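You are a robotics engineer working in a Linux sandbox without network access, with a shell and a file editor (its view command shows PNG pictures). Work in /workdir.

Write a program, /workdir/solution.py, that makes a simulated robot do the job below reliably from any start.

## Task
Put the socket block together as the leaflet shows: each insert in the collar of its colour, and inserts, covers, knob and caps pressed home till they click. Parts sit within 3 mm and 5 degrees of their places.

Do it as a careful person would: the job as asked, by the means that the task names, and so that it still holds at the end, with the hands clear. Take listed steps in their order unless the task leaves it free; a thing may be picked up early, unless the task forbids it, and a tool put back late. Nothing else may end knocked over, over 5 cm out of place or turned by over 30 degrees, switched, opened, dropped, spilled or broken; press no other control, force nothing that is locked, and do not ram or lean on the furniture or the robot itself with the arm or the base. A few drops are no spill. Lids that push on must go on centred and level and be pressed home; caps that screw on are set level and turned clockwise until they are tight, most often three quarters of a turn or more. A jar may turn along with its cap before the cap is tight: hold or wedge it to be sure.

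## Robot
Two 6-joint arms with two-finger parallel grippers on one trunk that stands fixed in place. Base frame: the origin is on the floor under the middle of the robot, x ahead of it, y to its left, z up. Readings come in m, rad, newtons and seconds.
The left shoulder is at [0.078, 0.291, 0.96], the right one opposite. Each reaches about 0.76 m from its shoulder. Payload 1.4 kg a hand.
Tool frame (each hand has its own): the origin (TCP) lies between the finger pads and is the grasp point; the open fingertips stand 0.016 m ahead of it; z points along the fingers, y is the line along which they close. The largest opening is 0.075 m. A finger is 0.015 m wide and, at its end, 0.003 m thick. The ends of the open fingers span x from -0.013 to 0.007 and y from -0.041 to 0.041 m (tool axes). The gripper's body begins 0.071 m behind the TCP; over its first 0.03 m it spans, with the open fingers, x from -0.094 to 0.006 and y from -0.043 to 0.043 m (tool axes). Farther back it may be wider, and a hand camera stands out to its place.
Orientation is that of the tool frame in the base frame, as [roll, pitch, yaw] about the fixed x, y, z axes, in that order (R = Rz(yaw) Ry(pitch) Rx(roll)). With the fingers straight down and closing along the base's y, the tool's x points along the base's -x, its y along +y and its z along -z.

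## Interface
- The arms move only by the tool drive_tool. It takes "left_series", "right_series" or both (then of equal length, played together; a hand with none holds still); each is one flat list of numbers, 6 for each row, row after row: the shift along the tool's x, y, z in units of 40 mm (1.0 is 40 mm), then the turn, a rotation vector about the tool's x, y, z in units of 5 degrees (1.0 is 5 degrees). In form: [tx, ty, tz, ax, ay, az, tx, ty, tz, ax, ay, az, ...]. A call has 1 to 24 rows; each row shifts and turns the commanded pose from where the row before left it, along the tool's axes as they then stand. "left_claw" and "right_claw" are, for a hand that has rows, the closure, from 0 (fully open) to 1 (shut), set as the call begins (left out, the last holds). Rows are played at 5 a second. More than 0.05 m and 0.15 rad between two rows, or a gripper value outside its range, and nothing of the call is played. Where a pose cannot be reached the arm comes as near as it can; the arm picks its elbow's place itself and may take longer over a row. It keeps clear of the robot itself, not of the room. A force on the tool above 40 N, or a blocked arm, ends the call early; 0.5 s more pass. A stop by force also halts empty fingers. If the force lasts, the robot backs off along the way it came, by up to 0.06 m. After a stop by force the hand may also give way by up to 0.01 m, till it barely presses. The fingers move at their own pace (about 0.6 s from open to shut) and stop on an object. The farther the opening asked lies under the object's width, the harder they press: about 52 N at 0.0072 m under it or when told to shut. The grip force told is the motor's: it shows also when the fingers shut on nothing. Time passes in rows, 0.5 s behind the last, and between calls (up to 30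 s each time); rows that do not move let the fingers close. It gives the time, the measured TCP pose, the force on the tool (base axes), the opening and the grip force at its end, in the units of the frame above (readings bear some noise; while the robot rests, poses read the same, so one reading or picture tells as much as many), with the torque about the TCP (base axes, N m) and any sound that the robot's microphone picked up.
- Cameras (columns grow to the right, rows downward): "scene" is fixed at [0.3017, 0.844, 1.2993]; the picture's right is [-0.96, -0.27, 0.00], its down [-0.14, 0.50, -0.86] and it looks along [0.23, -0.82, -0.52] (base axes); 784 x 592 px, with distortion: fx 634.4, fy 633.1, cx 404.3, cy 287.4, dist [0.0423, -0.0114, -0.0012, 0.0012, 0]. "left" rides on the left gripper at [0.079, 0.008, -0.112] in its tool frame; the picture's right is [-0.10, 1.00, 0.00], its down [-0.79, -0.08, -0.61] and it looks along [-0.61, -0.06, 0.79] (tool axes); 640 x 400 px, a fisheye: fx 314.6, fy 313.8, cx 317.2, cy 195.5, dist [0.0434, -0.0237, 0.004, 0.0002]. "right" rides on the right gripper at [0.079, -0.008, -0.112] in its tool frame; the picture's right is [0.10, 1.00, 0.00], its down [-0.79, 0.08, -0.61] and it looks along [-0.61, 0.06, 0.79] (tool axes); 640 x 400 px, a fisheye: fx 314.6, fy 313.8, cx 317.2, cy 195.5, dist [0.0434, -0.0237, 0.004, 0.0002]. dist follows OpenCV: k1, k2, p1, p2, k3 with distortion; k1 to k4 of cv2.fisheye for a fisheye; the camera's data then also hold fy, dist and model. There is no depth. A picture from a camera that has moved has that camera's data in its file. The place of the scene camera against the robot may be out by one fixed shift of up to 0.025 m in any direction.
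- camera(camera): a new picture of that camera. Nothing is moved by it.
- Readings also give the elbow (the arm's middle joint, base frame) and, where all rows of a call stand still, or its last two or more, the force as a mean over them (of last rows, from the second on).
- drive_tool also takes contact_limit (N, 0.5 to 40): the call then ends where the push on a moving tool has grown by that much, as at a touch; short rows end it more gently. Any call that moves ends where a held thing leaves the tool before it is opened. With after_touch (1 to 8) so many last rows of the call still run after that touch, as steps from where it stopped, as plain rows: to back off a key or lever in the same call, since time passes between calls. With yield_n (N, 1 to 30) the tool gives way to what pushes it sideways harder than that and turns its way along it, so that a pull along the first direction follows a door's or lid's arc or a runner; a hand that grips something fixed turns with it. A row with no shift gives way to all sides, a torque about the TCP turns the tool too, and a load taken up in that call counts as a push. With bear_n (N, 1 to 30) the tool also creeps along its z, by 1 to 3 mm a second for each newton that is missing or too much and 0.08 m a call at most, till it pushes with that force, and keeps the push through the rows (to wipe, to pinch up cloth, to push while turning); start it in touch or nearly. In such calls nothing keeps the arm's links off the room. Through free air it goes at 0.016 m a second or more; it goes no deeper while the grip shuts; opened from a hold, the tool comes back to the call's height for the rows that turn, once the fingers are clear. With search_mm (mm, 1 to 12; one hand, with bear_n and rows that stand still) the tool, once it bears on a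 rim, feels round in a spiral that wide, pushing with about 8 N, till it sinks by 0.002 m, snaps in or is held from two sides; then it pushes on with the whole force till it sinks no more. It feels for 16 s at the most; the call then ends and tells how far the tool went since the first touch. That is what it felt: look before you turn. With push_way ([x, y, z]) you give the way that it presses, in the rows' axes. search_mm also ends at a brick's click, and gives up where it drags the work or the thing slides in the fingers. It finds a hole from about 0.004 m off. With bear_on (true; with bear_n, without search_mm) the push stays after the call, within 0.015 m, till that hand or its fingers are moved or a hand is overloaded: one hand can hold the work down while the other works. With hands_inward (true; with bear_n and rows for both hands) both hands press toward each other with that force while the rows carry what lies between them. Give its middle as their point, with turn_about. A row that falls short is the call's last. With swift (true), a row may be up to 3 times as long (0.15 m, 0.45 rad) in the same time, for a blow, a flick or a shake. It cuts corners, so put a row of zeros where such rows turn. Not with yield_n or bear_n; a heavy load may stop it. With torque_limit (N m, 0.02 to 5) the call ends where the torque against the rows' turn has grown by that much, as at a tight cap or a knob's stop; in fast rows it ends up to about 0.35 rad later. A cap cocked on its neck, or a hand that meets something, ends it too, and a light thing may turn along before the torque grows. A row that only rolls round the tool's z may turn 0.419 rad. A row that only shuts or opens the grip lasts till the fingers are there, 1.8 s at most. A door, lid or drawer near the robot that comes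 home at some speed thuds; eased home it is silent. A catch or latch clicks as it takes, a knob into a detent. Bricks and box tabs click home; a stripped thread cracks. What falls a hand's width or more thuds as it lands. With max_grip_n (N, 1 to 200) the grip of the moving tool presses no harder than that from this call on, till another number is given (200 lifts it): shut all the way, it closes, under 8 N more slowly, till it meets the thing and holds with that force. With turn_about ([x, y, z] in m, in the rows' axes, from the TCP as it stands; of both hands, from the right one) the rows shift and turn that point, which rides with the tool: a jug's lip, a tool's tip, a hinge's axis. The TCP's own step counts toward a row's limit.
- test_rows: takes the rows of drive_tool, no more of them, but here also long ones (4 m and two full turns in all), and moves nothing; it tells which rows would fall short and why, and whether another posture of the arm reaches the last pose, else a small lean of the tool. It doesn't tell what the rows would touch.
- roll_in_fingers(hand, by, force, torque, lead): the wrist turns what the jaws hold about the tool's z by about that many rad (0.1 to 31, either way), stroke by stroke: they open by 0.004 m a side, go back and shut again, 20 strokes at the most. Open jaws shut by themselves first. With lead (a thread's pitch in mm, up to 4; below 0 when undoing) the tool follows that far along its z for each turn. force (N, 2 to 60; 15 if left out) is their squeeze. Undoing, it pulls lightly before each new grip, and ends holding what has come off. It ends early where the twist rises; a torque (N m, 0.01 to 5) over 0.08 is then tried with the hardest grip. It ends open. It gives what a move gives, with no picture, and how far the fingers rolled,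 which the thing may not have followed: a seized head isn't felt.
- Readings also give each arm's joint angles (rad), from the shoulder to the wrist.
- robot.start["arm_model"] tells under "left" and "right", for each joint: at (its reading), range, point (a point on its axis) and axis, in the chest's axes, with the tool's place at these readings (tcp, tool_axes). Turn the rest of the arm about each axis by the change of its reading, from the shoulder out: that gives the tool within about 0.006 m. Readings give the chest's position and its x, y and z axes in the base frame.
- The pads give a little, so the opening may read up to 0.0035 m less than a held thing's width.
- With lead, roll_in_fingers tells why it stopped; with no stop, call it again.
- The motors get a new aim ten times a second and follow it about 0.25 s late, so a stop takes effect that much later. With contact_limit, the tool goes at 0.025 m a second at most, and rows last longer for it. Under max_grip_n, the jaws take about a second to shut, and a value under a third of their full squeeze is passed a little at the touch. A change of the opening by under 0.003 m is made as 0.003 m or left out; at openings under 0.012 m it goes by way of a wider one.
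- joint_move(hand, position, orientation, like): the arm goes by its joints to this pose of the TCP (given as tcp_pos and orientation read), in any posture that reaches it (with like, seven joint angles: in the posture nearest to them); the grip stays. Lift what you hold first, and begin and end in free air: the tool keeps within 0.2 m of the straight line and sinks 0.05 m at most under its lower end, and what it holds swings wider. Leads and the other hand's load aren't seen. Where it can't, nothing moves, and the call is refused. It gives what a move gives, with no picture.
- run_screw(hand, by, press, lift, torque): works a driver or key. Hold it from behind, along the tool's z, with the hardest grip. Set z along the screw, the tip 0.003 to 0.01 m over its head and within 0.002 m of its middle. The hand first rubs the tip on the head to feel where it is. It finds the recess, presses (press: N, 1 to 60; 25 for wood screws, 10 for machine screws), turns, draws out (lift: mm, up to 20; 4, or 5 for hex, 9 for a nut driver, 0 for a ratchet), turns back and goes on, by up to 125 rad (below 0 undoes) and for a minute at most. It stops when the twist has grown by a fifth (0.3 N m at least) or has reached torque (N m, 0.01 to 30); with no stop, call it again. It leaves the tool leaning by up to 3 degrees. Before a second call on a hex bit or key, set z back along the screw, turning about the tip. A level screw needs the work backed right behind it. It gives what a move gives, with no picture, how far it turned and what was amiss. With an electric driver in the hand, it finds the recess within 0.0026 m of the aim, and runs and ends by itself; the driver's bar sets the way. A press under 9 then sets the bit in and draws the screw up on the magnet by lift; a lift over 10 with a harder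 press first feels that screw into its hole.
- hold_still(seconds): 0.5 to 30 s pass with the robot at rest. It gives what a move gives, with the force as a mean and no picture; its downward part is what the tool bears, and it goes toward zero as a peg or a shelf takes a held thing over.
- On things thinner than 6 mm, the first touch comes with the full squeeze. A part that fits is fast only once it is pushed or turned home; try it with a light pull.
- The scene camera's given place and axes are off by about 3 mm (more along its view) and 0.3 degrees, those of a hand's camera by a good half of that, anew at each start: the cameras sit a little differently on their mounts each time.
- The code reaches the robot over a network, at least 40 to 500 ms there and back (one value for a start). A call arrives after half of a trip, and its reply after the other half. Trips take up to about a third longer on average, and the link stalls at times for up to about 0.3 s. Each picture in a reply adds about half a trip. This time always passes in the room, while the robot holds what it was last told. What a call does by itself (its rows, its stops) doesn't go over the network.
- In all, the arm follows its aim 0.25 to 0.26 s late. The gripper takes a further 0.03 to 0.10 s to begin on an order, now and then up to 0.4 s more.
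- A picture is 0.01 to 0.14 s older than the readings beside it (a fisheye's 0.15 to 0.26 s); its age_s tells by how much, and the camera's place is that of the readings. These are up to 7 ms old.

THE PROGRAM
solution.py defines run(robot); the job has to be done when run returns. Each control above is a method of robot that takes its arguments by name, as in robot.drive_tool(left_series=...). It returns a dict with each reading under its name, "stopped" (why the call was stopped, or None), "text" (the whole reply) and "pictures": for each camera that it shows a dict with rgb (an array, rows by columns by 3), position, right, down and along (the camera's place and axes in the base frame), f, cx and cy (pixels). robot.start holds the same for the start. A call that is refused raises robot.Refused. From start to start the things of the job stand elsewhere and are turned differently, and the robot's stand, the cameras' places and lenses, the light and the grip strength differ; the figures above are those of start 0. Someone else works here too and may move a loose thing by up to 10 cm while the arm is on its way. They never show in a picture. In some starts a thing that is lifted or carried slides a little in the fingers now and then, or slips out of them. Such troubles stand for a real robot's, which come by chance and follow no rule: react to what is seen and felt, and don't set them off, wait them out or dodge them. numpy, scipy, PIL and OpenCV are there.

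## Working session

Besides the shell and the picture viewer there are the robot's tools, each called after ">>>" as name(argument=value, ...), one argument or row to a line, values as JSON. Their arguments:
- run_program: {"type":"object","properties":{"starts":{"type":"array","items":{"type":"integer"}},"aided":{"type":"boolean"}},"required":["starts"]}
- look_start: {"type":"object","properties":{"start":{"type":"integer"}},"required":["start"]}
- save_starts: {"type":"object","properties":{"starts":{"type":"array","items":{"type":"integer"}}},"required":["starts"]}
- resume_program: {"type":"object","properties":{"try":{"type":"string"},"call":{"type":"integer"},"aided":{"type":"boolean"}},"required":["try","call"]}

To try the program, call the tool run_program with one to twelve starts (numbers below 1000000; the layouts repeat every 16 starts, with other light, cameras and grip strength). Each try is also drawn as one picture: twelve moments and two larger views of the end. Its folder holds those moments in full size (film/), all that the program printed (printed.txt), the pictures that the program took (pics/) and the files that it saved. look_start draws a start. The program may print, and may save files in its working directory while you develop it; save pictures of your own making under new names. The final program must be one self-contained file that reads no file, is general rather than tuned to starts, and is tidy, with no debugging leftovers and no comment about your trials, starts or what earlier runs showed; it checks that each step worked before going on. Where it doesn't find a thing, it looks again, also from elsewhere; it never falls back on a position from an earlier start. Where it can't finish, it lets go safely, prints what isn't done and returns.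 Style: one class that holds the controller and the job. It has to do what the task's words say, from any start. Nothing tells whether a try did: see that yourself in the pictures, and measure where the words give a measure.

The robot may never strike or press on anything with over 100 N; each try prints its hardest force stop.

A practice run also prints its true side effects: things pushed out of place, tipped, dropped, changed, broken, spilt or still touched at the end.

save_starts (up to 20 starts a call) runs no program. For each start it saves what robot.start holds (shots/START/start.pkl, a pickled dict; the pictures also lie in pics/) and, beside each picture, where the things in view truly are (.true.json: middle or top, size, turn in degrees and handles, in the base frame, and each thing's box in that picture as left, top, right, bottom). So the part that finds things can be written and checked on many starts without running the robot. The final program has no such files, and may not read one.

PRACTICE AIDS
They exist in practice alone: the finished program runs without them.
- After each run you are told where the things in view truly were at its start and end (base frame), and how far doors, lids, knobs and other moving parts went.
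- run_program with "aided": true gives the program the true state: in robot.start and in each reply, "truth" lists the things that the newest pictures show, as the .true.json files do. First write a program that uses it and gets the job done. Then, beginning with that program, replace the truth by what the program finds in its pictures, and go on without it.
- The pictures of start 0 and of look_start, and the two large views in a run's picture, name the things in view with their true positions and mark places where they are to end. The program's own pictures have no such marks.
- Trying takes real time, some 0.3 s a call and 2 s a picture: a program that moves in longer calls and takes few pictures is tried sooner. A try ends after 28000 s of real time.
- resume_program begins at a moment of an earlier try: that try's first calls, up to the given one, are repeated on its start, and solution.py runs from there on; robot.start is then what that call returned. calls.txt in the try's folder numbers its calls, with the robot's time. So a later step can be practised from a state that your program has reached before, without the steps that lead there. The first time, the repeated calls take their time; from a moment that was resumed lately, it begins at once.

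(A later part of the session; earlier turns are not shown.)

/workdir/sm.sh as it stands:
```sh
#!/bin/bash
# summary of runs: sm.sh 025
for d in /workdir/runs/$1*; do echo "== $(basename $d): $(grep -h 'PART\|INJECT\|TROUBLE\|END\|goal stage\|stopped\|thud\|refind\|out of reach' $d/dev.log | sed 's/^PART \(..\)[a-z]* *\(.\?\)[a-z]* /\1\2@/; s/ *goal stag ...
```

```bash
cd /workdir && cat src/p70_work.py
```

```text
    # ------------------------------------------------------------ planning

    def crates(self, skip=None):
        """All that stands on the table, as obstacles."""
        out = [crate(thing.pose, (low + high) / 2, (high - low) / 2)
               for thing, count in ((self.board, None), (self.box, 2)) for low, high in thing.shape.extents[:count]]
        for part in self.parts:
            if part.done:
                proud = part.shape.points[part.shape.points[:, 2] + part.seat[2, 3] > COLLAR_TOP * MM]
                half = np.r_[proud.max(0)[:2], part.press[0] / 2]
                out.append(crate(self.box.pose @ part.seat, half[2] * EZ, half))
            elif part.pose is not None and part is not skip:
                out.append(crate(part.pose, part.shape.middle, part.shape.half))
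        return out

    def free_seats(self, part):
        return [seat for seat in part.seats if not any(other.done and np.allclose(other.seat, seat) for other in self.parts)]

    def seat_of(self, part, p, leeway=0.0):
        """The seat that a part at this pose is well into, if any."""
        for seat in self.free_seats(part):
            off = inv(self.box.pose @ seat) @ p
            square = part.round or abs(off[0, 0]) > np.cos(6 * DEG)
            log('   seat off', off[:3, 3] * 1000, np.degrees(rotvec(off))) if np.linalg.norm(off[:3, 3]) < 0.05 else 0  #D
            if (square and off[2, 2] > np.cos(part.joint.askew) and np.linalg.norm(off[:2, 3]) < part.joint.aside
                    and -5 * MM < off[2, 3] < part.joint.entry - 0.5 * part.joint.depth + leeway):
                return seat
        return None

    def staging_poses(self, part):
        """Ways to lay a part on bare spots of the board, where it can be taken anew."""
        grid = np.meshgrid(np.arange(-0.24, 0.25, 0.01), np.arange(-0.13, 0.14, 0.01), [BOARD_THICK])
        local = np.stack(grid, -1).reshape(-1, 3)
        spots, radius = carry(self.board.pose, local), np.linalg.norm(part.shape.half[:2])
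        room = np.min([outside(spots + 0.008 * EZ, other) for other in self.crates(part)[1:]], axis=0) - radius
        room = np.minimum(room, 2 * ((self.board.shape.half - np.abs(local))[:, :2].min(1) - radius))
        chosen = set()
        for wish in ((0.38, 0), (0.34, 0.1), (0.34, -0.1), (0.44, 0.2), (0.44, -0.2), (0.38, -0.32)):
            k = np.argmax(np.minimum(room, 0.035) - 0.12 * np.linalg.norm(spots[:, :2] - wish, axis=1))
            chosen |= {k} if room[k] > 3 * MM else set()
        poses = [resting(part.shape, spin(EZ, yaw) @ rest, spots[k]) for k in chosen for rest in part.rests
                 for yaw in range(0, 1 if part.round and rest[2, 2] ** 2 > 0.5 else 180, 30)]
        return poses + [part.taken_from] * (not poses and part.taken_from is not None)

    def prospects(self, part, staged, slack):
        """Where a part may be carried: for each goal its seat (if it is one), the pose, and the cost of going on from
        there; and for each arm and grip the least cost of getting the part into a seat."""
        crates, seats = self.crates(part), self.free_seats(part)
        goals = [self.box.pose @ seat @ pose((0, 0, part.joint.entry - part.joint.depth)) for seat in seats]
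        direct = ahead = grip_costs(self.arms, part, goals, crates, part.joint.spare, slack, part.grips.fitting)[0].min(0)
        stages, onward = self.staging_poses(part) if staged else [], []
        if stages:
            put = grip_costs(self.arms, part, stages, crates, WIDE, slack)[0]
            for _ in range(3):
                onward = (put + ahead).min(1) + 1
                ahead = np.minimum(direct, (put + onward[:, None]).min(0))
        return list(zip(seats + [None] * len(stages), goals + stages, np.r_[np.zeros(len(seats)), onward])), ahead

    def choose_grip(self, part, attempts):
        """The arm and grip that begin the best way to a seat, be it straight there or by laying the part down between.

        Takes the first of the attempts that has one. Each tells whether the part may be laid down, how much wider the
        fingers open, by how much the room may fall short, and how much higher than usual they take hold.
        """
        for staged, spare, slack, higher in attempts:
            aim = moved(part.pose, higher * EZ)
            take, turns = grip_costs(self.arms, part, [aim], self.crates(part), spare, slack)
            costs = take[0] + self.prospects(part, staged, slack)[1]
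            way = costs.argmin()
            if costs[way] < (99 if staged else 1.8):
                log('plan', part.name, round(take.min(), 2), round(take[0, way], 2), round(costs[way], 2), spare, slack, higher)  #D
                a, g = divmod(way, len(part.grips.tool))
                return Record(arm=self.arms[a], tool=inv(part.pose) @ aim @ part.turns[turns[0, way]] @ part.grips.tool[g],
                              width=part.grips.width[g], fitting=part.grips.fitting[g] and not higher, spare=spare, slack=slack)
        return None

    def choose_goal(self, arm, part):
        """The seat, or else the place to lay it down, that is best for a part as it is held."""
        for staged in (False, True):
            seats, goals, onward = zip(*self.prospects(part, staged, arm.slack)[0])
            tools = (np.array(goals)[:, None] @ np.linalg.inv(arm.hold @ part.turns)).reshape(-1, 4, 4)
            costs = np.zeros((len(goals), len(part.turns))) + np.minimum(onward, 50)[:, None]
            seated = np.array([seat is not None for seat in seats])
            for spare, which in ((part.joint.spare, seated), (WIDE, ~seated)):
                rows = np.repeat(which, len(part.turns))
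                costs.ravel()[rows] += hand_costs(arm, tools[rows], self.crates(part), arm.width, spare, arm.slack + 2 * MM)
            costs[seated & (not arm.fitting)] = np.inf
            if costs.min() < 1.6:
                break
        k, turn = np.unravel_index(costs.argmin(), costs.shape)
        log('   goal', 'stage' if seats[k] is None else 'seat', round(costs.min(), 2), goals[k][:3, 3] * 1000)  #D
        if np.isinf(costs.min()):
            return None, part.taken_from
        arm.hold = arm.hold @ part.turns[turn]
        return seats[k], goals[k]

    # ------------------------------------------------------------ taking and laying down

    def pick(self, part):
        """Takes hold of a part and lifts it; or, if it lies on the box with no room round it, nudges it first."""
        grip = self.choose_grip(part, ROOMY_GRIPS)
        if not grip and self.on_box(part) and not part.round and part.pose[2, 2] > 0.9 and self.failed["nudge"] < 3:
            return self.nudge(part)
        grip = grip or self.choose_grip(part, TIGHT_GRIPS)
        if not grip:
            raise RuntimeError("no grip takes it to its place")
        arm, opening, up = grip.arm, min(grip.width + 1.12 * grip.spare, FULL_OPENING), way_up(part.pose @ grip.tool)
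        arm.slack = grip.slack
        log('   arm', arm.name, 'width', grip.width, 'lean', round(np.degrees(np.arccos(min(1, -(part.pose @ grip.tool)[2, 2])))), 'fitting', grip.fitting)  #D
        self.travel(arm, moved(part.pose @ grip.tool, 0.04 * up), opening)
        try:
            self.close_in(arm, part, grip, up)
        except RuntimeError:
            self.failed["grip"] += 1
            arm.blocked.append(part.pose @ grip.tool)
            self.play(arm, [], opening=opening, rest=3)
            self.rise(arm, 0.03 * up)
            raise
        on_box, self.failed["grip"] = self.on_box(part), 0
        arm.part, arm.hold, arm.width = part, inv(grip.tool), grip.width
        part.taken_from, part.pose = part.taken_from if on_box and part.taken_from is not None else part.pose, None
        arm.fitting = grip.fitting and not (on_box and part.round)
        self.rise(arm, 0.045 * EZ)
        arm.fitting &= self.see_held(self.look(arm))

    def close_in(self, arm, part, grip, up):
        """Brings the fingers down round a part, by sight, and shuts them on it."""
        there = self.see_part(self.look(arm), part, 1.2)
        if there:
            self.land(arm, moved(part.pose @ grip.tool, 0.018 * up))
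        if not there or not self.see_part(self.look(arm), part, 0.4):
            raise RuntimeError("it was not where it had been")
        sag = arm.sag
        for slack in (1, 1.2, 1.4, 1.7, 2, 2.5, 3):
            miss = self.land(arm, part.pose @ grip.tool, up)
            log('   land', miss * 1000)  #D
            if np.linalg.norm(miss / [2, 2, 1.2]) < slack * MM:
                break
            if slack == 3 or miss[2] < -7 * MM:
                arm.sag = sag
                raise RuntimeError("the fingers do not get round it")
        self.play(arm, [], opening=0, rest=4)
        log('   closed', round(arm.opening * 1000, 1), grip.width * 1000)  #D
        if not -5.5 * MM < arm.opening - grip.width < 2 * MM:
            raise RuntimeError("the fingers missed it")

    def touch_down(self, arm, tool):
        """Lowers the hand through this pose till it, or what it holds, is borne."""
        for depth in np.arange(0, 0.021, 0.004):
            if self.land(arm, moved(tool, -depth * EZ), free=False)[2] < -4 * MM:
                break

    def nudge(self, part):
        """Drags a part that lies on the box toward its seat, with the fingertips on top of it."""
        def level():
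            local = inv(self.box.pose) @ part.pose
            return pose(local[:3, 3], swing(local[:3, 2], EZ) @ local[:3, :3])

        self.failed["nudge"] += 1
        arm, way = self.come_over(part, level())
        hold, view = inv(level()) @ way, self.look(arm)
        self.see_box(view)
        if not self.see_part(view, part, 1.2):
            raise RuntimeError("it was not where it had been")
        start = level()
        goal = min((seat @ turn for seat in self.free_seats(part) for turn in part.looks), key=lambda p: sum(gap(p, start)))
        goal[2, 3] = start[2, 3]
        self.touch_down(arm, self.box.pose @ start @ hold)
        rise = (arm.tool - self.box.pose @ start @ hold)[2, 3] * EZ
        start, goal = (moved(self.box.pose @ p @ hold, rise) for p in (start, goal))
        tips, pull = carry(np.array([start, goal]), TIP[None])[:, 0], 3 * unit((goal - start)[:3, 3])
        log('   nudge', (goal - start)[:3, 3] * 1000, rise * 1000, np.degrees(rotvec(goal @ inv(start))))  #D
        self.ease(arm, self.bearing(arm, start, -7 * EZ, tips[0]), 3)
        self.ease(arm, self.bearing(arm, goal, pull - 7 * EZ, tips[1]), 12)
        log('      left', (goal - arm.tool)[:3, 3] * 1000)  #D
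        self.play(arm, [self.bearing(arm, goal, 4 * rot(EZ * k * np.pi / 4) @ EX - 7 * EZ, tips[1]) for k in range(16)], free=False)
        log('      left', (goal - arm.tool)[:3, 3] * 1000)  #D
        part.pose = arm.tool @ inv(hold)
        self.ease(arm, arm.q + arm.sag, 2)
        self.rise(arm, 0.035 * EZ)

    def release(self, arm, spare):
        self.ease(arm, arm.q + arm.sag, 2)
        part, arm.part = arm.part, None
        part.pose = arm.tool @ arm.hold
        self.play(arm, [], opening=arm.width + spare, rest=3)
        self.rise(arm, 0.035 * way_up(arm.tool))

    def lay_down(self, arm, goal):
        """Lowers the held part till it is borne, and lets go."""
        self.travel(arm, moved(goal @ inv(arm.hold), 0.025 * EZ))
        self.see_held(self.look(arm))
        self.touch_down(arm, goal @ inv(arm.hold))
        self.release(arm, WIDE)

    # ------------------------------------------------------------ fitting

    def work_in(self, arm, part, seat, attempt):
        """Sets the part on its rim and wiggles it in. One with a lip dips that in first and slides it against the rim.

        Each new attempt comes from the other side, a little askew, and wiggles for longer.
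        """
        joint, side, rows = part.joint, (-1) ** attempt, 34 + 14 * min(attempt, 2)
        mouth = self.box.pose @ seat @ pose((0, 0, joint.entry)) @ spin(EZ, side * (0, 1, 1, 0)[attempt])
        signs = np.array([side, 1])
        corner, back = np.r_[signs * joint.lip, 0], np.r_[-signs * joint.offset, 0]
        tilt, dip = np.array([-joint.slope[1], side * joint.slope[0], 0]), -3 * MM * EZ

        def tool_at(turn, shift):
            return mouth @ pose(corner + shift, rot(turn)) @ pose(-corner) @ inv(arm.hold)

        def bearing(tool, down, aside=0):
            return self.bearing(arm, tool, mouth[:3, :3] @ (aside - down * EZ), mouth[:3, 3])

        def tell():  #D
            p = inv(mouth) @ arm.tool @ arm.hold; log('      at', p[:3, 3] * 1000, np.degrees(rotvec(p)))  #D
        self.land(arm, tool_at(tilt, back + dip), mouth[:3, 2], free=False)
        tell()  #D
        self.ease(arm, bearing(tool_at(tilt, back + dip), 2.5), 2)
        if joint.lip.any():
            for turn, down, aside in ((tilt, 3, 2.5), (tilt * EX, 3.5, 2), (0 * tilt, 4, 1.5)):
                self.ease(arm, bearing(tool_at(turn, dip), down, -aside * unit(back)), 4)
        tell()  #D
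        if not attempt and (inv(mouth) @ arm.tool @ arm.hold)[2, 3] < 1.5 * MM - joint.entry:
            return
        sizes = np.interp(range(rows), (0, 4, rows - 8, rows - 1), (0, 0.6, 1 + 0.15 * attempt, 0))
        self.play(arm, [bearing(mouth @ pose(dip) @ spin(EZ, 2 * size * np.sin(0.4 * np.pi * k)) @ inv(arm.hold), 4,
                                3.5 * size * rot(EZ * side * k * np.pi / 4) @ EX) for k, size in enumerate(sizes)], free=False)
        tell()  #D

    def box_screens(self):
        return placed(self.box.shape.solids, self.box.pose, -0.5 * MM)

    def fit_in(self, arm, part, seat):
        """Sets the held part into its seat, and lets go once the picture shows that it is in."""
        def above(height):
            return self.box.pose @ seat @ pose((0, 0, part.joint.entry + height)) @ inv(arm.hold)

        self.travel(arm, above(0.03))
        view = self.look(arm)
        self.see_held(view)
        self.see_box(view)
        for attempt in range(2 if len(part.looks) > len(part.turns) else 4):
            deepest = above(-part.joint.depth)[None]
            if np.isinf(hand_costs(arm, deepest, self.crates(part), arm.width, 0, arm.slack + 4 * MM)[0]):
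                raise RuntimeError("it has shifted in the fingers")
            self.land(arm, above(0.016))
            view = self.look(arm)
            self.see_held(view)
            self.see_box(view)
            self.work_in(arm, part, seat, attempt)
            view = self.look(arm)
            self.see_box(view)
            shows = self.see_held(view, self.box_screens())
            if shows and self.seat_of(part, arm.tool @ arm.hold, part.joint.leeway) is not None or self.clicks > part.clicks:
                part.seat = seat
                return self.release(arm, part.joint.spare + 0.5 * MM)
            if part.round:
                self.gauge(view, self.box.pose @ seat @ pose((0, 0, part.joint.entry)))
            self.rise(arm, 0.025 * EZ)
        if len(part.looks) > len(part.turns):
            arm.hold = arm.hold @ part.looks[1]
        arm.fitting = len(part.looks) > len(part.turns) and self.failed["fit"] % 3 < 2
        self.failed["fit"] += 1
        raise RuntimeError("it would not go in")

    def come_over(self, part, seat):
        """Brings the fingertips that can best press a seated part over it. Gives the arm and its pose on the box."""
        height, opening = part.press
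        ways = np.array([seat @ pose((0, 0, height + 3 * MM), hand_turn(heading, lean)) @ pose(-TIP)
                         for heading in (0, 90, 180, 270) for lean in range(10, 61, 5)])
        for slack in (0, 2 * MM, 5 * MM):
            costs = np.array([hand_costs(arm, self.box.pose @ ways, self.crates(part), opening, 0, slack) + 0.3 * arm.parked
                              for arm in self.arms])
            if np.isfinite(costs.min()):
                a, k = np.unravel_index(costs.argmin(), costs.shape)
                log('   press', self.arms[a].name, k, round(costs.min(), 2))  #D
                self.travel(self.arms[a], moved(self.box.pose @ ways[k], 0.03 * EZ), opening)
                return self.arms[a], ways[k]
        raise RuntimeError("no hand can press it")

    def press_home(self, part):
        """Checks that the part sits in its seat, and presses it till it clicks."""
        seat, part.seat = part.seat, None
        arm, way = self.come_over(part, seat)
        if not self.sits_in(self.look(arm), part, seat, 0.33 if part.joint.clicks else 0.45) and self.clicks == part.clicks:
            self.failed["seat"] += 1
            arm.blocked.append(self.box.pose @ way)
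            raise RuntimeError("it does not sit in its place")
        if part.joint.clicks:
            self.push(arm, part, self.box.pose @ way)
            if self.clicks == part.clicks:
                self.failed["click"] += 1
                raise RuntimeError("it did not click")
        part.seat = seat

    def mend(self):
        """If a catch has been heard to spring, presses the parts that lie open again till as many have clicked."""
        fast = [part for part in self.parts if part.done and part.joint.clicks]
        for k, part in reversed(list(enumerate(fast))):
            if self.pops == 0 or self.clicks - self.pops >= len(fast):
                break
            if not any(other.seat[0, 3] == part.seat[0, 3] and not other.round for other in fast[k + 1:]):
                log('MEND', part.name, self.clicks, self.pops)  #D
                arm, way = self.come_over(part, part.seat)
                self.see_box(self.look(arm))
                part.clicks = self.clicks
                self.push(arm, part, self.box.pose @ way)
        if self.pops and self.clicks - self.pops < len(fast):
            print("A catch has sprung and could not be pressed home again.")
        self.clicks, self.pops = len(fast), 0

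    def push(self, arm, part, tool):
        """Pushes with the fingertips, harder and harder, till the part has clicked."""
        up, tip = self.box.pose[:3, 2], carry(tool, TIP[None])[0]
        self.land(arm, moved(tool, 0.004 * up))
        for depth in (0.002, 0.005):
            self.land(arm, moved(tool, -depth * up), free=False)
        def tell(*a): log('      tip', *a, (carry(arm.tool, TIP[None])[0] - tip) @ self.box.pose[:3, :3] * 1000, self.clicks)  #D
        touch = self.bearing(arm, tool, -4 * up, tip)
        self.ease(arm, touch, 2)
        tell()  #D
        for force in (14, 20, 24, 28, 32, 36):
            push = self.bearing(arm, tool, -force * up, tip)
            path = [touch + share * (push - touch) for share in (0.3, 0.6, 0.85, 1, 1, 1, 0.6, 0.3, 0)]
            played = self.play(arm, path, free=False)
            tell(force)  #D
            if self.clicks > part.clicks or not played:
                break
        self.ease(arm, arm.q + arm.sag, 2)
        self.rise(arm, 0.035 * EZ)

    # ------------------------------------------------------------ the job

    def advance(self, part):
        """Does the next thing that a part needs, from whatever state it is in."""
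        holder = next((arm for arm in self.arms if arm.part), None)
        if part.done:
            self.mend()
        elif holder:
            seat, goal = self.choose_goal(holder, part)
            self.lay_down(holder, goal) if seat is None else self.fit_in(holder, part, seat)
        elif part.seat is not None:
            self.press_home(part)
            part.done, part.pose = True, None
            box = make_thing("box", self.box.pieces + shifted(part.pieces, part.seat[:3, 3]), 3)
            box.pose, self.box = self.box.pose, box
        else:
            self.locate(part)
            if part.seat is None or self.failed["click"] > 1:
                part.seat, self.failed["click"] = None, 0
                self.pick(part)

    def put_on(self, part):
        part.clicks, troubles = self.clicks, []
        self.failed.clear()
        for arm in self.arms:
            arm.blocked.clear()
        log('PART', part.name, self.robot.n); self.robot.tag = part.name  #D
        for _ in range(40):
            try:
                self.advance(part)
            except RuntimeError as trouble:
                log('TROUBLE', trouble, self.robot.n)  #D
                troubles.append(trouble)
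                if len(troubles) > 12:
                    raise
            checkpoint(self)  #D
            if part.done and not self.pops:
                return
        raise RuntimeError("it does not get to its place")

    def finish(self):
        """Lays down what is still held, and takes the hands away."""
        for arm in self.arms:
            try:
                if arm.part:
                    arm.fitting = False
                    self.lay_down(arm, self.choose_goal(arm, arm.part)[1])
                self.park(arm)
            except Exception as trouble:
                print(f"The {arm.name} hand could not be cleared: {trouble}.")

    def run(self):
        try:
            self.get_bearings()
            checkpoint(self)  #D
            for part in self.parts:
                self.put_on(part)
        except Exception as trouble:
            import traceback; log(traceback.format_exc())  #D
            print(f"Stopped, as {trouble}. Not put on:", ", ".join(part.name for part in self.parts if not part.done))
        self.finish()
```

```bash
cd /workdir && cat src/p65_see.py
```

```text
    # ------------------------------------------------------------ looking

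    def look(self, arm):
        picture = self.robot.camera(camera=arm.name)["pictures"][arm.name]
        return self.aim(make_view(picture, arm=arm, read=arm.read, opening=arm.opening))

    @staticmethod
    def aim(view):
        """Sets a view's camera and the hand in its way where the arm's readings put them."""
        view.tool = chain(view.arm.root, view.read + view.arm.offset)[0]
        return mount_view(view, view.tool @ view.arm.mount, placed(hand_screens(view.opening), view.tool))

    def allowance(self, check):
        """How much less a picture has to show for a check that has failed before: the light may be poor."""
        return 0.05 * min(self.failed[check], 4)

    def survey(self):
        """Pictures of the whole work area from both hands, each time from somewhat other places."""
        views, other = [], self.surveys % 3
        self.surveys += 1
        for arm in self.arms:
            for x, y, z, heading, lean in SURVEY:
                self.travel(arm, pose((x - 0.015 * other, y * arm.side, z), hand_turn((heading + 10 * other) * arm.side, lean)))
                views.append(self.look(arm))
        return views

    def peek(self, spot, distance, seen_from, skip=None):
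        """A slanting picture of a spot from about that far, from another side than those in `seen_from`."""
        arms = [arm for arm in self.arms if arm.part] or self.arms
        ways = list(itertools.product(range(-135, 136, 15), (-10, 10, 25, 40), (0, 0.03, 0.07)))
        tools = np.array([pose(spot, hand_turn(heading, lean)) @ pose(-CAMERA_AT - (distance + more) * CLEAR_SIGHT)
                          for heading, lean, more in ways])
        sights, crates = unit(carry(tools, CAMERA_AT[None])[:, 0] - spot), self.crates(skip)
        room = clearance(spot + sights[:, None] * np.linspace(0.03, 0.14, 12)[:, None], crates, 0)
        costs = np.array([10 * more + 0.02 * abs(lean - 24) for _, lean, more in ways]) + 2 * np.clip(1 - room / 0.02, 0, 1.5)
        costs += sum(np.exp(8 * (sights @ sight - 1)) for sight in seen_from)
        lowered = pose(-0.012 * EZ) @ tools
        costs = np.array([costs + hand_costs(arm, lowered, crates, arm.opening) + 0.3 * arm.parked for arm in arms])
        if np.isinf(costs.min()):
            raise RuntimeError("no hand gets near enough to look")
        a, k = np.unravel_index(costs.argmin(), costs.shape)
        seen_from.append(sights[k])
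        self.travel(arms[a], tools[k])
        return self.look(arms[a])

    # ------------------------------------------------------------ finding the box and the board

    def find_box(self, views):
        """Finds the empty box by its red and blue collars. Gives each view that shows it well, with its pose there."""
        best, sightings = 0, []
        for view in views:
            if guesses := box_guesses(view):
                seen, score = best_fit(view, self.box, np.vstack([scatter(view, guess, 5, 1.5) for guess in guesses]))
                if (merit := (score - 0.4) * support([view], self.box.shape, seen)[1][0]) > best:
                    self.box.pose, best = seen, merit
        for view in views if best else []:
            if support([view], self.box.shape, self.box.pose)[1][0] > 100:
                seen, score = best_fit(view, self.box, scatter(view, self.box.pose, 30, 2.5))
                if score > 0.5 and support([view], self.box.shape, seen)[1][0] > 150:
                    sightings.append((view, seen))
        return sightings

    def calibrate(self, sightings):
        """Corrects each arm's joint readings and footing so that all views agree on one box, standing on the board."""
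        first = self.box.pose
        seen_from = [(view, inv(view.tool) @ seen) for view, seen in sightings]

        def adopt(x):
            for arm, (offset, footing) in zip(self.arms, x[6:].reshape(2, 2, 6)):
                arm.offset, arm.root = offset, arm.told_root @ pose(footing[:3], rot(footing[3:]))
            self.box.pose = pose(first[:3, 3] + x[:3], rot(x[3:6]) @ first[:3, :3])

        def misfits(x):
            adopt(x)
            box = self.box.pose
            out = [[(box[2, 3] - 0.02 * box[2, 1] - TABLE_TOP - BOARD_THICK) / MM, box[2, 0] / (0.3 * DEG)]]
            for view, seen in seen_from:
                seen = chain(view.arm.root, view.read + view.arm.offset)[0] @ seen
                out += [(seen - box)[:3, 3] / (1.5 * MM), rotvec(seen @ inv(box)) / (0.3 * DEG)]
            for arm in self.arms:
                reads = np.array([arm.read] + [view.read for view, _ in seen_from if view.arm is arm])
                out += [(chain(arm.root, reads + arm.offset)[0] - chain(arm.told_root, reads)[0])[:, :3, 3].mean(0) / (4 * MM),
                        arm.offset / JOINT_DOUBT, (rotvec(arm.root) - FOOTING_TILT) / FOOTING_DOUBT]
            return np.concatenate(out)

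        adopt(least_squares(misfits, np.zeros(30), loss="soft_l1").x)
        self.upright = self.box.pose[:3, 2]
        self.note(self.reply)

    def find_board(self, views):
        screens = placed(self.box.shape.solids[:2], self.box.pose, 3 * MM)
        paints = overhead(views, FIELD + BOARD_THICK * EZ, screens)
        under_box = np.linalg.norm(FIELD - self.box.pose[:3, 3], axis=-1) < 0.15
        (cell, yaw), = likely_places(paints, BROWN, self.board.shape, 1, under_box)
        guess = pose(FIELD[cell]) @ spin(EZ, yaw)
        guess = guess @ spin(EZ, 180 * (guess[:3, 0] @ self.box.pose[:3, 0] < 0))
        guesses = [guess @ pose((x, y, 0)) for x in np.linspace(-0.045, 0.045, 7) for y in (-0.015, 0, 0.015)]
        level = ties(np.array([30, 30, 0.01]) * MM, np.array([0.01, 0.01, 5]) * DEG)
        poses = fit(views, self.board.shape, guesses, (12, 8, 6, 6), level, screens)
        self.board.pose = poses[support(views, self.board.shape, poses, screens, 2)[0].argmax()]

    def get_bearings(self):
        views = []
        for _ in range(3):
            views += self.survey()
            sightings = self.find_box(views)
            log('sightings', [view.arm.name[0] for view, _ in sightings])  #D
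            if all(sum(view.arm is arm for view, _ in sightings) >= 2 for arm in self.arms):
                break
        if not sightings:
            raise RuntimeError("the box is not to be seen")
        self.calibrate(sightings)
        views = [self.aim(view) for view in views]
        self.find_board(views)
        self.find_parts(views, self.parts)

    def over_box(self, part, p):
        """How much higher than the top of the box the middle of a part is at this pose."""
        return centre(part, inv(self.box.pose) @ p)[2] - BOX_TOP * MM

    def on_box(self, part):
        return part.pose is not None and self.over_box(part, part.pose) > -0.014

    def box_hiders(self, arm):
        """The solids of the part in this hand, and of those that lie loose on the box."""
        hiders = [(part, part.pose) for part in self.parts if self.on_box(part)]
        hiders += [(arm.part, arm.tool @ arm.hold)] if arm.part else []
        return [planes for part, p in hiders for planes in placed(part.shape.solids, p, MM)]

    def see_box(self, view):
        """Takes the box's pose from a close picture. If it has gone from its place, looks for it from farther off.

        The box is taken to lean as it did before, unless the picture clearly shows that it has rocked.
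        """
        screens, tie = self.box_hiders(view.arm), ties(8 * MM, np.array([0.3, 0.3, 1.5]) * DEG)
        anchor = pose(self.box.pose[:3, 3], swing(self.box.pose[:3, 2], self.upright) @ self.box.pose[:3, :3])
        seen, score = best_fit(view, self.box, scatter(view, anchor, 8, 1.2), tie, screens, anchor=anchor)
        log('   see box', round(score, 2), (seen - self.box.pose)[:3, 3] * 1000, np.degrees(rotvec(seen @ inv(anchor))))  #D
        if score < 0.62:
            rocked = np.vstack([scatter(view, anchor @ spin(EX, turn), 14, 2.5) for turn in (-5, 0, 5)])
            fits = [(seen, score), best_fit(view, self.box, scatter(view, anchor, 25, 3), tie, screens, anchor=anchor),
                    best_fit(view, self.box, rocked, ties(8 * MM, 3 * DEG), screens)]
            merits = merit(view, self.box.shape, [p for p, _ in fits], screens)
            seen, score = fits[np.argmax(merits * [1, 1, 0.85 * (fits[2][1] > 0.53)] - [0, 0, 5])]
            log('      wide', merits, round(score, 2), (seen - self.box.pose)[:3, 3] * 1000, np.degrees(rotvec(seen @ inv(anchor))))  #D
        show(self, view, (self.box.shape, seen, screens))  #D
        if score > 0.47 - self.allowance("box"):
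            steady = seen[:3, 2] @ self.upright > np.cos(1.5 * DEG)
            self.box.pose, self.upright = seen, unit(4 * steady * self.upright + seen[:3, 2])
            return
        shifts, seen_from = np.linspace(-0.11, 0.11, 11), []
        level = pose(anchor[:3, 3], swing(anchor[:3, 2], EZ) @ anchor[:3, :3])
        guesses = [moved(level, (x, y, 0)) @ spin(EZ, yaw) for x in shifts for y in shifts for yaw in (-15, 0, 15)]
        for _ in range(3):
            view = self.peek(centre(self.box, self.box.pose), 0.3, seen_from)
            seen, score = best_fit(view, self.box, guesses, screens=self.box_hiders(view.arm))
            log('   refind box', round(score, 2), (seen - self.box.pose)[:3, 3] * 1000)  #D
            if score > 0.5 - self.allowance("lost box") / 2:
                self.failed["box"] += gap(seen, self.box.pose)[0] < 8 * MM
                self.box.pose, self.upright = seen, seen[:3, 2]
                break
        else:
            self.failed["lost box"] += 1
        raise RuntimeError("the box was not where it had been")

    # ------------------------------------------------------------ finding the parts

    def under(self, points, box=False):
        """The places right under the points on the table, the board or, if asked, the box."""
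        on_board, on_box = ((np.abs(carry(inv(thing.pose), points)) < thing.shape.half - 3 * MM)[..., :2].all(-1)
                            for thing in (self.board, self.box))
        heights = TABLE_TOP + np.maximum(BOARD_THICK * on_board, (BOARD_THICK + COLLAR_TOP * MM) * on_box * box)
        return points * [1, 1, 0] + heights.reshape(*points.shape[:-1], 1) * EZ

    def grounded(self, part, seen, eye):
        """A seen pose, set level if it nearly is, and moved along the line of sight till the part rests on something.

        A round part is taken to be turned so that one of its grips closes level.
        """
        middle = centre(part, seen)
        up = max((seen[:3, :3] @ rest[2, :3] for rest in part.rests), key=lambda way: way[2])
        if up[2] > np.cos((7 if part.round else 5) * DEG):
            seen = pose(middle, swing(up, EZ)) @ moved(seen, -middle)
        if part.round and abs(seen[2, 2]) < 0.999:
            seen = seen @ spin(EZ, np.arctan2(-seen[2, 0], seen[2, 1]) / DEG)
        points, sight = carry(seen, part.shape.points), middle - eye
        height = (points - self.under(points))[:, 2].min()
        return moved(seen, -sight / sight[2] * height * (height < 5 * MM))

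    def screens(self, skip=None):
        """Solids round the box and the parts whose places are known."""
        out = placed(self.box.shape.solids[:2], self.box.pose, MM)
        for part in self.parts:
            if part.done and part.round:
                out += placed(part.shape.solids, self.box.pose @ part.seat, MM)
            elif part.pose is not None and part is not skip:
                out += placed([part.shape.bounds], part.pose, MM)
        return out

    def taken(self, part, p, loose=True):
        """Whether a fitted part of its size, or if asked any loose one, is where this part would be at that pose."""
        places = [centre(other, self.box.pose @ other.seat) for other in self.parts if other.done and other.size == part.size]
        places += [centre(other, other.pose) for other in self.parts if loose and other.pose is not None]
        return any(np.linalg.norm(centre(part, p) - place) < 0.016 for place in places)

    def share_out(self, parts, finds):
        """Gives the parts the best of the finds, no two in one place."""
        for part in parts:
            part.pose, part.score = None, 0
        for name, found in sorted(finds, key=lambda find: -find[1].gain * abs(find[1].score)):
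            part = next((part for part in parts if part.name == name and part.pose is None), None)
            if part and found.score > 0.24 and not self.taken(part, found.pose):
                part.pose, part.score = self.grounded(part, found.pose, found.eye), found.score

    def find_parts(self, views, wanted, on_box=False):
        """Finds what it can of the wanted parts by their paint, the large ones first, so that they can be left out of
        the search; then the rest by their edges. Places near the board come first."""
        floor, finds = self.under(FIELD, on_box), []
        astray = np.maximum(outside(floor, crate(self.board.pose, self.board.shape.middle, self.board.shape.half)), 0)
        self.share_out(wanted, finds)
        for by_paint, size in itertools.product((True, False), sorted({part.size for part in wanted}, reverse=True)):
            alike = [part for part in wanted if part.size == size and part.score < SURE]
            self.share_out(alike, [])
            screens, places = self.screens(), {}
            if alike:
                paints = overhead(views, floor + alike[0].shape.middle, screens)
            for part in alike:
                chance = ~ray_hits(screens, floor, 100 * EZ)[0] / (1 + (astray / 0.17) ** 4)
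                for dud in part.duds:
                    chance *= np.linalg.norm((floor - dud)[..., :2], axis=-1) > 0.03
                paint = part.shape.paint[0] if by_paint else PLAIN
                places[part.name] = part, likely_places(paints, paint, part.shape, 8, chance)
            for rank in range(8):
                if all(part.score > SURE for part in alike):
                    break
                finds += [(name, recognise(views, part, lies(part, floor[cell], yaw), screens))
                          for name, (part, ranked) in places.items() for cell, yaw in ranked[rank:rank + 1]]
                self.share_out(alike, finds)
        log('found', [(part.name, round(float(part.score), 2)) for part in wanted])  #D

    def sits_in(self, view, part, seat, enough):
        """Whether the picture shows the part well into this seat."""
        self.see_box(view)
        home = self.box.pose @ seat
        guesses = [home @ pose(height * EZ) for height in np.arange(0, part.joint.entry + 2 * MM, 2 * MM)]
        tie = ties(np.array([0.1, 0.1, 10]) * MM, np.array([0.3, 0.3, 0.1]) * DEG)
        seen, score = best_fit(view, part, guesses, tie, self.box_screens(), (4, 3, 2), home)
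        log('   sits', round(score, 2), (inv(home) @ seen)[:3, 3] * 1000); show(self, view, (part.shape, seen, ()))  #D
        paint = paint_match(view, part.shape, seen[None], self.box_screens())[0]
        margin = min(score - enough, (paint - (0.3 if part.joint.clicks else 0.62)) / 1.5)
        return margin > -self.allowance("seat") and self.seat_of(part, seen) is not None

    def inspect(self, part, seen_from, enough):
        """Looks from close by at where a part is thought to be, and takes over how it lies. Tells whether it is there.

        A dim picture will do if it bears out what was thought. A place that shows nothing is left out of the next search.
        """
        middle = centre(part, part.pose)
        view = self.peek(middle, 0.19, seen_from, part)
        for seat in self.free_seats(part):
            if np.linalg.norm(centre(part, self.box.pose @ seat) - middle) < 0.06 and self.sits_in(view, part, seat, 0.42):
                part.seat, part.pose = seat, self.box.pose @ seat
                return True
        foot = np.r_[middle[:2], carry(part.pose, part.shape.points)[:, 2].min()]
        guesses = lies(part, foot, np.arctan2(part.pose[1, 0], part.pose[0, 0]) / DEG)
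        found = recognise([view], part, np.vstack([[part.pose], guesses]), self.screens(part))
        seen = min(found.pose @ part.looks, key=lambda p: gap(p, part.pose)[1])
        shift, turn = np.linalg.norm(centre(part, seen) - middle), gap(seen, part.pose)[1]
        agrees = shift < 8 * MM and turn < (20 if part.round else 10) * DEG
        show(self, view, (part.shape, found.pose, ())); log('   inspect', round(found.score, 2), (centre(part, found.pose) - middle) * 1000, 'tilt', round(np.degrees(np.arccos(found.pose[2, 2]))), agrees); verify(self, part, found.pose)  #D
        if found.score < (0.22 if agrees and not self.failed["grip"] else enough) or self.taken(part, seen, loose=False):
            part.duds = part.duds[-2:] + [middle] * int(found.score < 0.15)
            return False
        part.pose, part.score, part.duds = self.grounded(part, seen, view.eye), found.score, []
        return True

    def puzzle_out(self, part, near, seen_from, enough):
        """Looks from three sides for a part that lies anyhow on the box near this pose, such as cocked in a collar."""
        views = [self.peek(centre(part, near), 0.21, seen_from, part) for _ in range(3)]
        for shift in (12, 7, 4):
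            guesses = [jostled(part.shape, near[None], count + shift, shift * MM, turn)
                       for count, turn in ((100, 15), (300, 180))]
            found = recognise(views, part, np.vstack(guesses), self.screens(part))
            near = found.pose
        show(self, views[-1], (part.shape, near, ())); log('   puzzle', round(found.score, 2), 'height', self.over_box(part, near)); verify(self, part, near)  #D
        if found.score < enough or self.over_box(part, near) < 0 or self.taken(part, near, loose=False):
            return False
        part.pose, part.score, part.seat = near, found.score, self.seat_of(part, near)
        return True

    def locate(self, part):
        """Makes sure of how a part lies. If it has gone, looks round its last place, and then everywhere."""
        seen_from, fallen = [], part.pose if self.on_box(part) else None
        for turn, enough in enumerate((0.42, 0.36, 0.33, 0.3, 0.27, 0.27, 0.24, 0.24, 0.24)):
            last = part.pose
            if last is not None and self.inspect(part, seen_from, enough):
                return
            if fallen is not None and turn % 2 == 0 and self.puzzle_out(part, fallen, seen_from, 0.26 if turn else 0.32):
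                return
            if last is not None and turn % 3 == 0:
                views, wanted = [self.peek(centre(part, last), 0.3, seen_from, part) for _ in range(2)], [part]
            else:
                views, wanted = self.survey(), [other for other in self.parts if not other.done]
            self.find_parts(views, wanted)
            if part.pose is None:
                self.find_parts(views, [part], on_box=True)
            if part.pose is None:
                part.pose = last
        raise LookupError("it is nowhere to be seen")

    def see_part(self, view, part, spread):
        """Takes a part's pose from a close picture. Tells whether it shows about where it is thought to be."""
        tie, screens = ties(12 * MM, np.array([1.5, 1.5, 5]) * DEG), self.box_screens()
        for count, more, enough in ((12, 0, 0.6), (40, 2, 0.45 - self.allowance("part"))):
            guesses = scatter(view, part.pose, count, spread + more)
            seen, score = best_fit(view, part, guesses, tie, screens, anchor=part.pose)
            shift, turn = np.linalg.norm(centre(part, seen) - centre(part, part.pose)), gap(seen, part.pose)[1]
            log('   see part', round(score, 2), (centre(part, seen) - centre(part, part.pose)) * 1000, round(np.degrees(turn), 1))  #D
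            if score > enough and shift < 0.016 and turn < 18 * DEG:
                part.pose = seen
                show(self, view, (part.shape, seen, ())); verify(self, part, seen)  #D
                return True
        show(self, view, (part.shape, seen, ()))  #D
        self.failed["part"] += 1
        return False

    def see_held(self, view, screens=()):
        """Finds how the part sits in the fingers, which fix it along their closing line only. Tells whether it shows.

        What the picture shows badly stays as it was: so does the distance of the round parts, which are too small.
        That the part has slid far is believed only if the picture leaves no doubt of it.
        """
        arm, part = view.arm, view.arm.part
        axes, held = np.kron(np.eye(2), arm.tool[:3, :3]), arm.tool @ arm.hold
        tight, loose = (axes @ ties(np.array([shift, 0.15, shift]) * MM, np.array([0.25, turn, 0.25]) * DEG) @ axes.T
                        for shift, turn in ((0.7, 0.7), (3, 1.5)))
        sight = np.r_[unit(centre(part, held) - view.eye), 0, 0, 0]
        ranged = part.round * np.outer(sight, sight) / (0.1 * MM) ** 2
        across = np.cross(sight[:3], arm.tool[:3, 1]) * MM
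        guesses = [moved(held, k * across) for k in (0, -2, 2)]
        seen, score = best_fit(view, part, guesses, tight + ranged, screens, (6, 4, 4, 3), held)
        if score < 0.45 and not screens:
            guesses = [moved(held, k * across + more * MM * sight[:3])
                       for k in range(-12, 13, 3) for more in ((0,) if part.round else (-6, 0, 6))]
            other, better = best_fit(view, part, guesses, loose + ranged, reaches=(8, 6, 4, 3), anchor=held)
            log('   wide held', round(score, 2), round(better, 2))  #D
            seen, score = (other, better) if better > max(score + 0.22, 0.55) else (seen, score)
        log('   see held', round(score, 2), (centre(part, seen) - centre(part, held)) @ arm.tool[:3, :3] * 1000, np.degrees(rotvec(inv(arm.tool) @ seen @ inv(arm.hold))))  #D
        arm.hold = inv(arm.tool) @ seen
        show(self, view, (part.shape, seen, screens)); verify(self, part, seen)  #D
        shows = score > 0.3 - self.allowance("held") / 2
        self.failed["held"] += not shows
        return shows

    def gauge(self, view, rim):
        """Corrects the distance of a held part from the camera, now that it is known to rest on this rim."""
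        arm, up = view.arm, rim[:3, 2]
        held = arm.tool @ arm.hold
        height, sight = -(inv(held) @ rim)[2, 3], unit(centre(arm.part, held) - view.eye)
        if abs(height) < 4.5 * MM:
            arm.hold = inv(arm.tool) @ moved(held, 0.8 * sight * height / max(-sight @ up, 0.4))
        log('   gauge', round(height * 1000, 1), sight)  #D
```

>>> resume_program(
  try="042_start85",
  call=233,
  aided=true,
)

```text
start 85: the program crashed; ended at 832 s after 26 calls; force stops 0; side effects: none; picture: runs/047_start85/film.png
truly, at the start (base frame, m): wall box middle [0.518, 0.13, 0.777], turned -84.0 degrees; cover frame middle [0.434, 0.346, 0.765], turned 6.0 degrees; switch insert middle [0.419, 0.141, 0.773], turned -127.0 degrees; socket insert middle [0.437, 0.052, 0.773], turned -84.0 degrees; timer insert middle [0.426, -0.173, 0.761], turned 38.0 degrees; switch cover middle [0.355, -0.141, 0.756], turned -61.0 degrees; socket cover middle [0.324, 0.215, 0.762], turned -108.0 degrees; timer cover middle [0.315, -0.034, 0.763], turned -121.0 degrees; timer knob middle [0.402, -0.038, 0.76], turned 96.0 degrees; blanking cap middle [0.597, -0.074, 0.763], turned -86.0 degrees; blanking cap middle [0.524, -0.191, 0.751], turned 4.0 degrees; brown parts board middle [0.443, 0.138, 0.751], turned -84.0 degrees
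truly, at the end (base frame, m): wall box middle [0.518, 0.131, 0.777], turned -84.0 degrees; cover frame middle [0.518, 0.131, 0.802], turned -84.0 degrees; switch insert middle [0.511, 0.201, 0.792], turned 96.0 degrees; timer insert middle [0.525, 0.06, 0.793], turned 96.0 degrees; switch cover middle [0.647, 0.231, 0.748], turned -84.0 degrees; socket cover middle [0.518, 0.13, 0.817], turned -84.0 degrees; timer cover middle [0.314, -0.034, 0.763], turned -120.0 degrees; timer knob middle [0.401, -0.038, 0.76], turned 96.0 degrees; blanking cap middle [0.597, -0.074, 0.763], turned -86.0 degrees; blanking cap middle [0.524, -0.191, 0.751], turned 4.0 degrees; socket block leaflet middle [0.774, 0.222, 0.873], turned -84.0 degrees; brown parts board middle [0.443, 0.138, 0.751], turned -84.0 degrees; tart middle [0.65, 0.532, 0.754], turned -99.0 degrees; tart middle [0.566, 0.533, 0.754], turned 147.0 degrees; tart middle [0.734, 0.533, 0.754], turned 15.0 degrees; baking tray middle [0.65, 0.574, 0.744], turned 90.0 degrees
Traceback (most recent call last):
  File "solution.py", line 1895, in run
    for p in [p for p in J.parts if not p.done][:RESUME_PARTS]: J.put_on(p)
                                                                ~~~~~~~~^^^
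  File "solution.py", line 1798, in put_on
    self.advance(part)
    ~~~~~~~~~~~~^^^^^^
  File "solution.py", line 1788, in advance
    self.pick(part)
    ~~~~~~~~~^^^^^^
  File "solution.py", line 1542, in pick
    raise RuntimeError("no grip takes it to its place")
RuntimeError: no grip takes it to its place
```

>>> resume_program(
  try="042_start87",
  call=225,
  aided=true,
)

```text
start 87: the program crashed; ended at 685 s after 104 calls; force stops 0; side effects: none; picture: runs/048_start87/film.png
truly, at the start (base frame, m): wall box middle [0.525, 0.043, 0.777], turned -94.0 degrees; cover frame middle [0.48, 0.27, 0.765], turned -4.0 degrees; switch insert middle [0.444, 0.15, 0.773], turned -94.0 degrees; socket insert middle [0.456, -0.216, 0.767], turned 55.0 degrees; timer insert middle [0.341, -0.127, 0.773], turned 92.0 degrees; switch cover middle [0.354, 0.072, 0.76], turned -94.0 degrees; socket cover middle [0.312, 0.215, 0.76], turned -31.0 degrees; timer cover middle [0.33, -0.031, 0.764], turned -165.0 degrees; timer knob middle [0.328, -0.197, 0.748], turned -120.0 degrees; blanking cap middle [0.437, -0.032, 0.763], turned -4.0 degrees; blanking cap middle [0.396, -0.081, 0.763], turned 22.0 degrees; brown parts board middle [0.452, 0.064, 0.751], turned -94.0 degrees
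truly, at the end (base frame, m): wall box middle [0.524, 0.043, 0.777], turned -94.0 degrees; cover frame middle [0.612, 0.054, 0.755], turned -95.0 degrees; switch insert middle [0.53, 0.114, 0.793], turned -94.0 degrees; socket insert middle [0.524, 0.043, 0.793], turned 86.0 degrees; timer insert middle [0.519, -0.028, 0.793], turned -94.0 degrees; switch cover middle [0.354, 0.072, 0.76], turned -94.0 degrees; socket cover middle [0.312, 0.216, 0.76], turned -31.0 degrees; timer cover middle [0.33, -0.031, 0.764], turned -165.0 degrees; timer knob middle [0.328, -0.197, 0.748], turned -120.0 degrees; blanking cap middle [0.437, -0.032, 0.763], turned -4.0 degrees; blanking cap middle [0.396, -0.081, 0.763], turned 22.0 degrees; brown parts board middle [0.452, 0.064, 0.751], turned -94.0 degrees; socket block leaflet middle [0.795, 0.08, 0.873], turned -97.0 degrees; tart middle [0.6, 0.482, 0.754], turned -99.0 degrees; tart middle [0.516, 0.483, 0.754], turned 147.0 degrees; tart middle [0.684, 0.483, 0.754], turned 15.0 degrees
truly, parts that move: pizza box left front ear turns from 90 (shut) to 0 (open) degrees: -0 at the start, -0 to -0 on the way, -0 at the end
Traceback (most recent call last):
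  File "solution.py", line 1895, in run
    for p in [p for p in J.parts if not p.done][:RESUME_PARTS]: J.put_on(p)
                                                                ~~~~~~~~^^^
  File "solution.py", line 1798, in put_on
    self.advance(part)
    ~~~~~~~~~~~~^^^^^^
  File "solution.py", line 1788, in advance
    self.pick(part)
    ~~~~~~~~~^^^^^^
  File "solution.py", line 1548, in pick
    self.close_in(arm, part, grip, up)
    ~~~~~~~~~~~~~^^^^^^^^^^^^^^^^^^^^^
  File "solution.py", line 1568, in close_in
    raise RuntimeError("it was not where it had been")
RuntimeError: it was not where it had been
```

>>> resume_program(
  try="042_start93",
  call=156,
  aided=true,
)

```text
start 93: the program ran to its end; ended at 369 s after 34 calls; force stops 0; side effects: none; picture: runs/049_start93/film.png
truly, at the start (base frame, m): wall box middle [0.527, -0.027, 0.777], turned -91.0 degrees; cover frame middle [0.468, 0.197, 0.765], turned -1.0 degrees; switch insert middle [0.439, 0.075, 0.773], turned -91.0 degrees; socket insert middle [0.428, -0.043, 0.773], turned -114.0 degrees; timer insert middle [0.296, -0.106, 0.769], turned 2.0 degrees; switch cover middle [0.324, -0.017, 0.76], turned -95.0 degrees; socket cover middle [0.356, 0.081, 0.762], turned -91.0 degrees; timer cover middle [0.547, -0.249, 0.764], turned -67.0 degrees; timer knob middle [0.321, -0.204, 0.76], turned -171.0 degrees; blanking cap middle [0.332, -0.3, 0.752], turned 96.0 degrees; blanking cap middle [0.417, -0.343, 0.751], turned 38.0 degrees; brown parts board middle [0.453, -0.01, 0.751], turned -91.0 degrees
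truly, at the end (base frame, m): wall box middle [0.527, -0.027, 0.777], turned -91.0 degrees; cover frame middle [0.526, -0.026, 0.802], turned 89.0 degrees; switch insert middle [0.528, 0.044, 0.793], turned -91.0 degrees; socket insert middle [0.527, -0.026, 0.792], turned -91.0 degrees; timer insert middle [0.526, -0.098, 0.792], turned -91.0 degrees; switch cover middle [0.324, -0.017, 0.76], turned -95.0 degrees; socket cover middle [0.356, 0.081, 0.762], turned -91.0 degrees; timer cover middle [0.546, -0.249, 0.764], turned -67.0 degrees; timer knob middle [0.321, -0.205, 0.76], turned -171.0 degrees; blanking cap middle [0.332, -0.3, 0.752], turned 96.0 degrees; blanking cap middle [0.417, -0.343, 0.751], turned 38.0 degrees; tart middle [0.516, 0.466, 0.754], turned 90.0 degrees; tart middle [0.516, 0.383, 0.754], turned 147.0 degrees; pizza box left front ear middle [0.481, 0.614, 0.741], turned to -0.0 degrees (shut 90.0, open 0.0); tart middle [0.6, 0.465, 0.754], turned -156.0 degrees; tart middle [0.6, 0.382, 0.754], turned -99.0 degrees
truly, parts that move: pizza box left front ear turns from 90 (shut) to 0 (open) degrees: -0 at the start, -0 to -0 on the way, -0 at the end
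```

```bash
cd /workdir; for r in 046 047 048 049; do ./sm.sh $r; done
```

```text
== 046_start89: tic@464 !the fingers do not get round it 526 !it was not where it had been 532    refind box 0.82 [-1.1  0.6 -1.0] !the box was not where it had been 536 !the fingers do not get round it 545 stage !it would not go in 604 stage END ['knob', 'cap', 'cap'] 645 1411.4  
== 047_start85: swc@233 !no grip takes it to its place 235 !no grip takes it to its place 237 !no grip takes it to its place 239 !no grip takes it to its place 241 !no grip takes it to its place 243 !no grip takes it to its place 245 !no grip takes it to its place 247 !no grip takes it to its place 249 !no grip takes it to its place 251 !no grip takes it to its place 253 !no grip takes it to its place 255 !no grip takes it to its place 257 !no grip takes it to its place 259  Traceback (most recent call last):
  File "<frozen runpy>", line 203, in _run_module_as_main
  File "<frozen runpy>", line 88, in _run_code
  File "solution.py", line 1895, in run
    for p in [p for p in J.parts if not p.done][:RESUME_PARTS]: J.put_on(p)
                                                                ~~~~~~~~^^^
  File "solution.py", line 1798, in put_on
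    self.advance(part)
    ~~~~~~~~~~~~^^^^^^
  File "solution.py", line 1788, in advance
    self.pick(part)
    ~~~~~~~~~^^^^^^
  File "solution.py", line 1542, in pick
    raise RuntimeError("no grip takes it to its place")
RuntimeError: no grip takes it to its place
== 048_start87: fr@225 !it was not where it had been 233 !it was not where it had been 241 !it was not where it had been 249 !it was not where it had been 257 !it was not where it had been 265 !it was not where it had been 273 !it was not where it had been 281 !it was not where it had been 289 !it was not where it had been 297 !it was not where it had been 305 !it was not where it had been 313 !it was not where it had been 321 !it was not where it had been 329  Traceback (most recent call last):
  File "<frozen runpy>", line 203, in _run_module_as_main
  File "<frozen runpy>", line 88, in _run_code
  File "solution.py", line 1895, in run
    for p in [p for p in J.parts if not p.done][:RESUME_PARTS]: J.put_on(p)
                                                                ~~~~~~~~^^^
  File "solution.py", line 1798, in put_on
    self.advance(part)
    ~~~~~~~~~~~~^^^^^^
  File "solution.py", line 1788, in advance
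    self.pick(part)
    ~~~~~~~~~^^^^^^
  File "solution.py", line 1548, in pick
    self.close_in(arm, part, grip, up)
    ~~~~~~~~~~~~~^^^^^^^^^^^^^^^^^^^^^
  File "solution.py", line 1568, in close_in
    raise RuntimeError("it was not where it had been")
RuntimeError: it was not where it had been
== 049_start93: fr@156    refind box 0.56 [ 0.1  0.4 -0.1] !the box was not where it had been 160 END ['socket cover', 'switch cover', 'ti  
```

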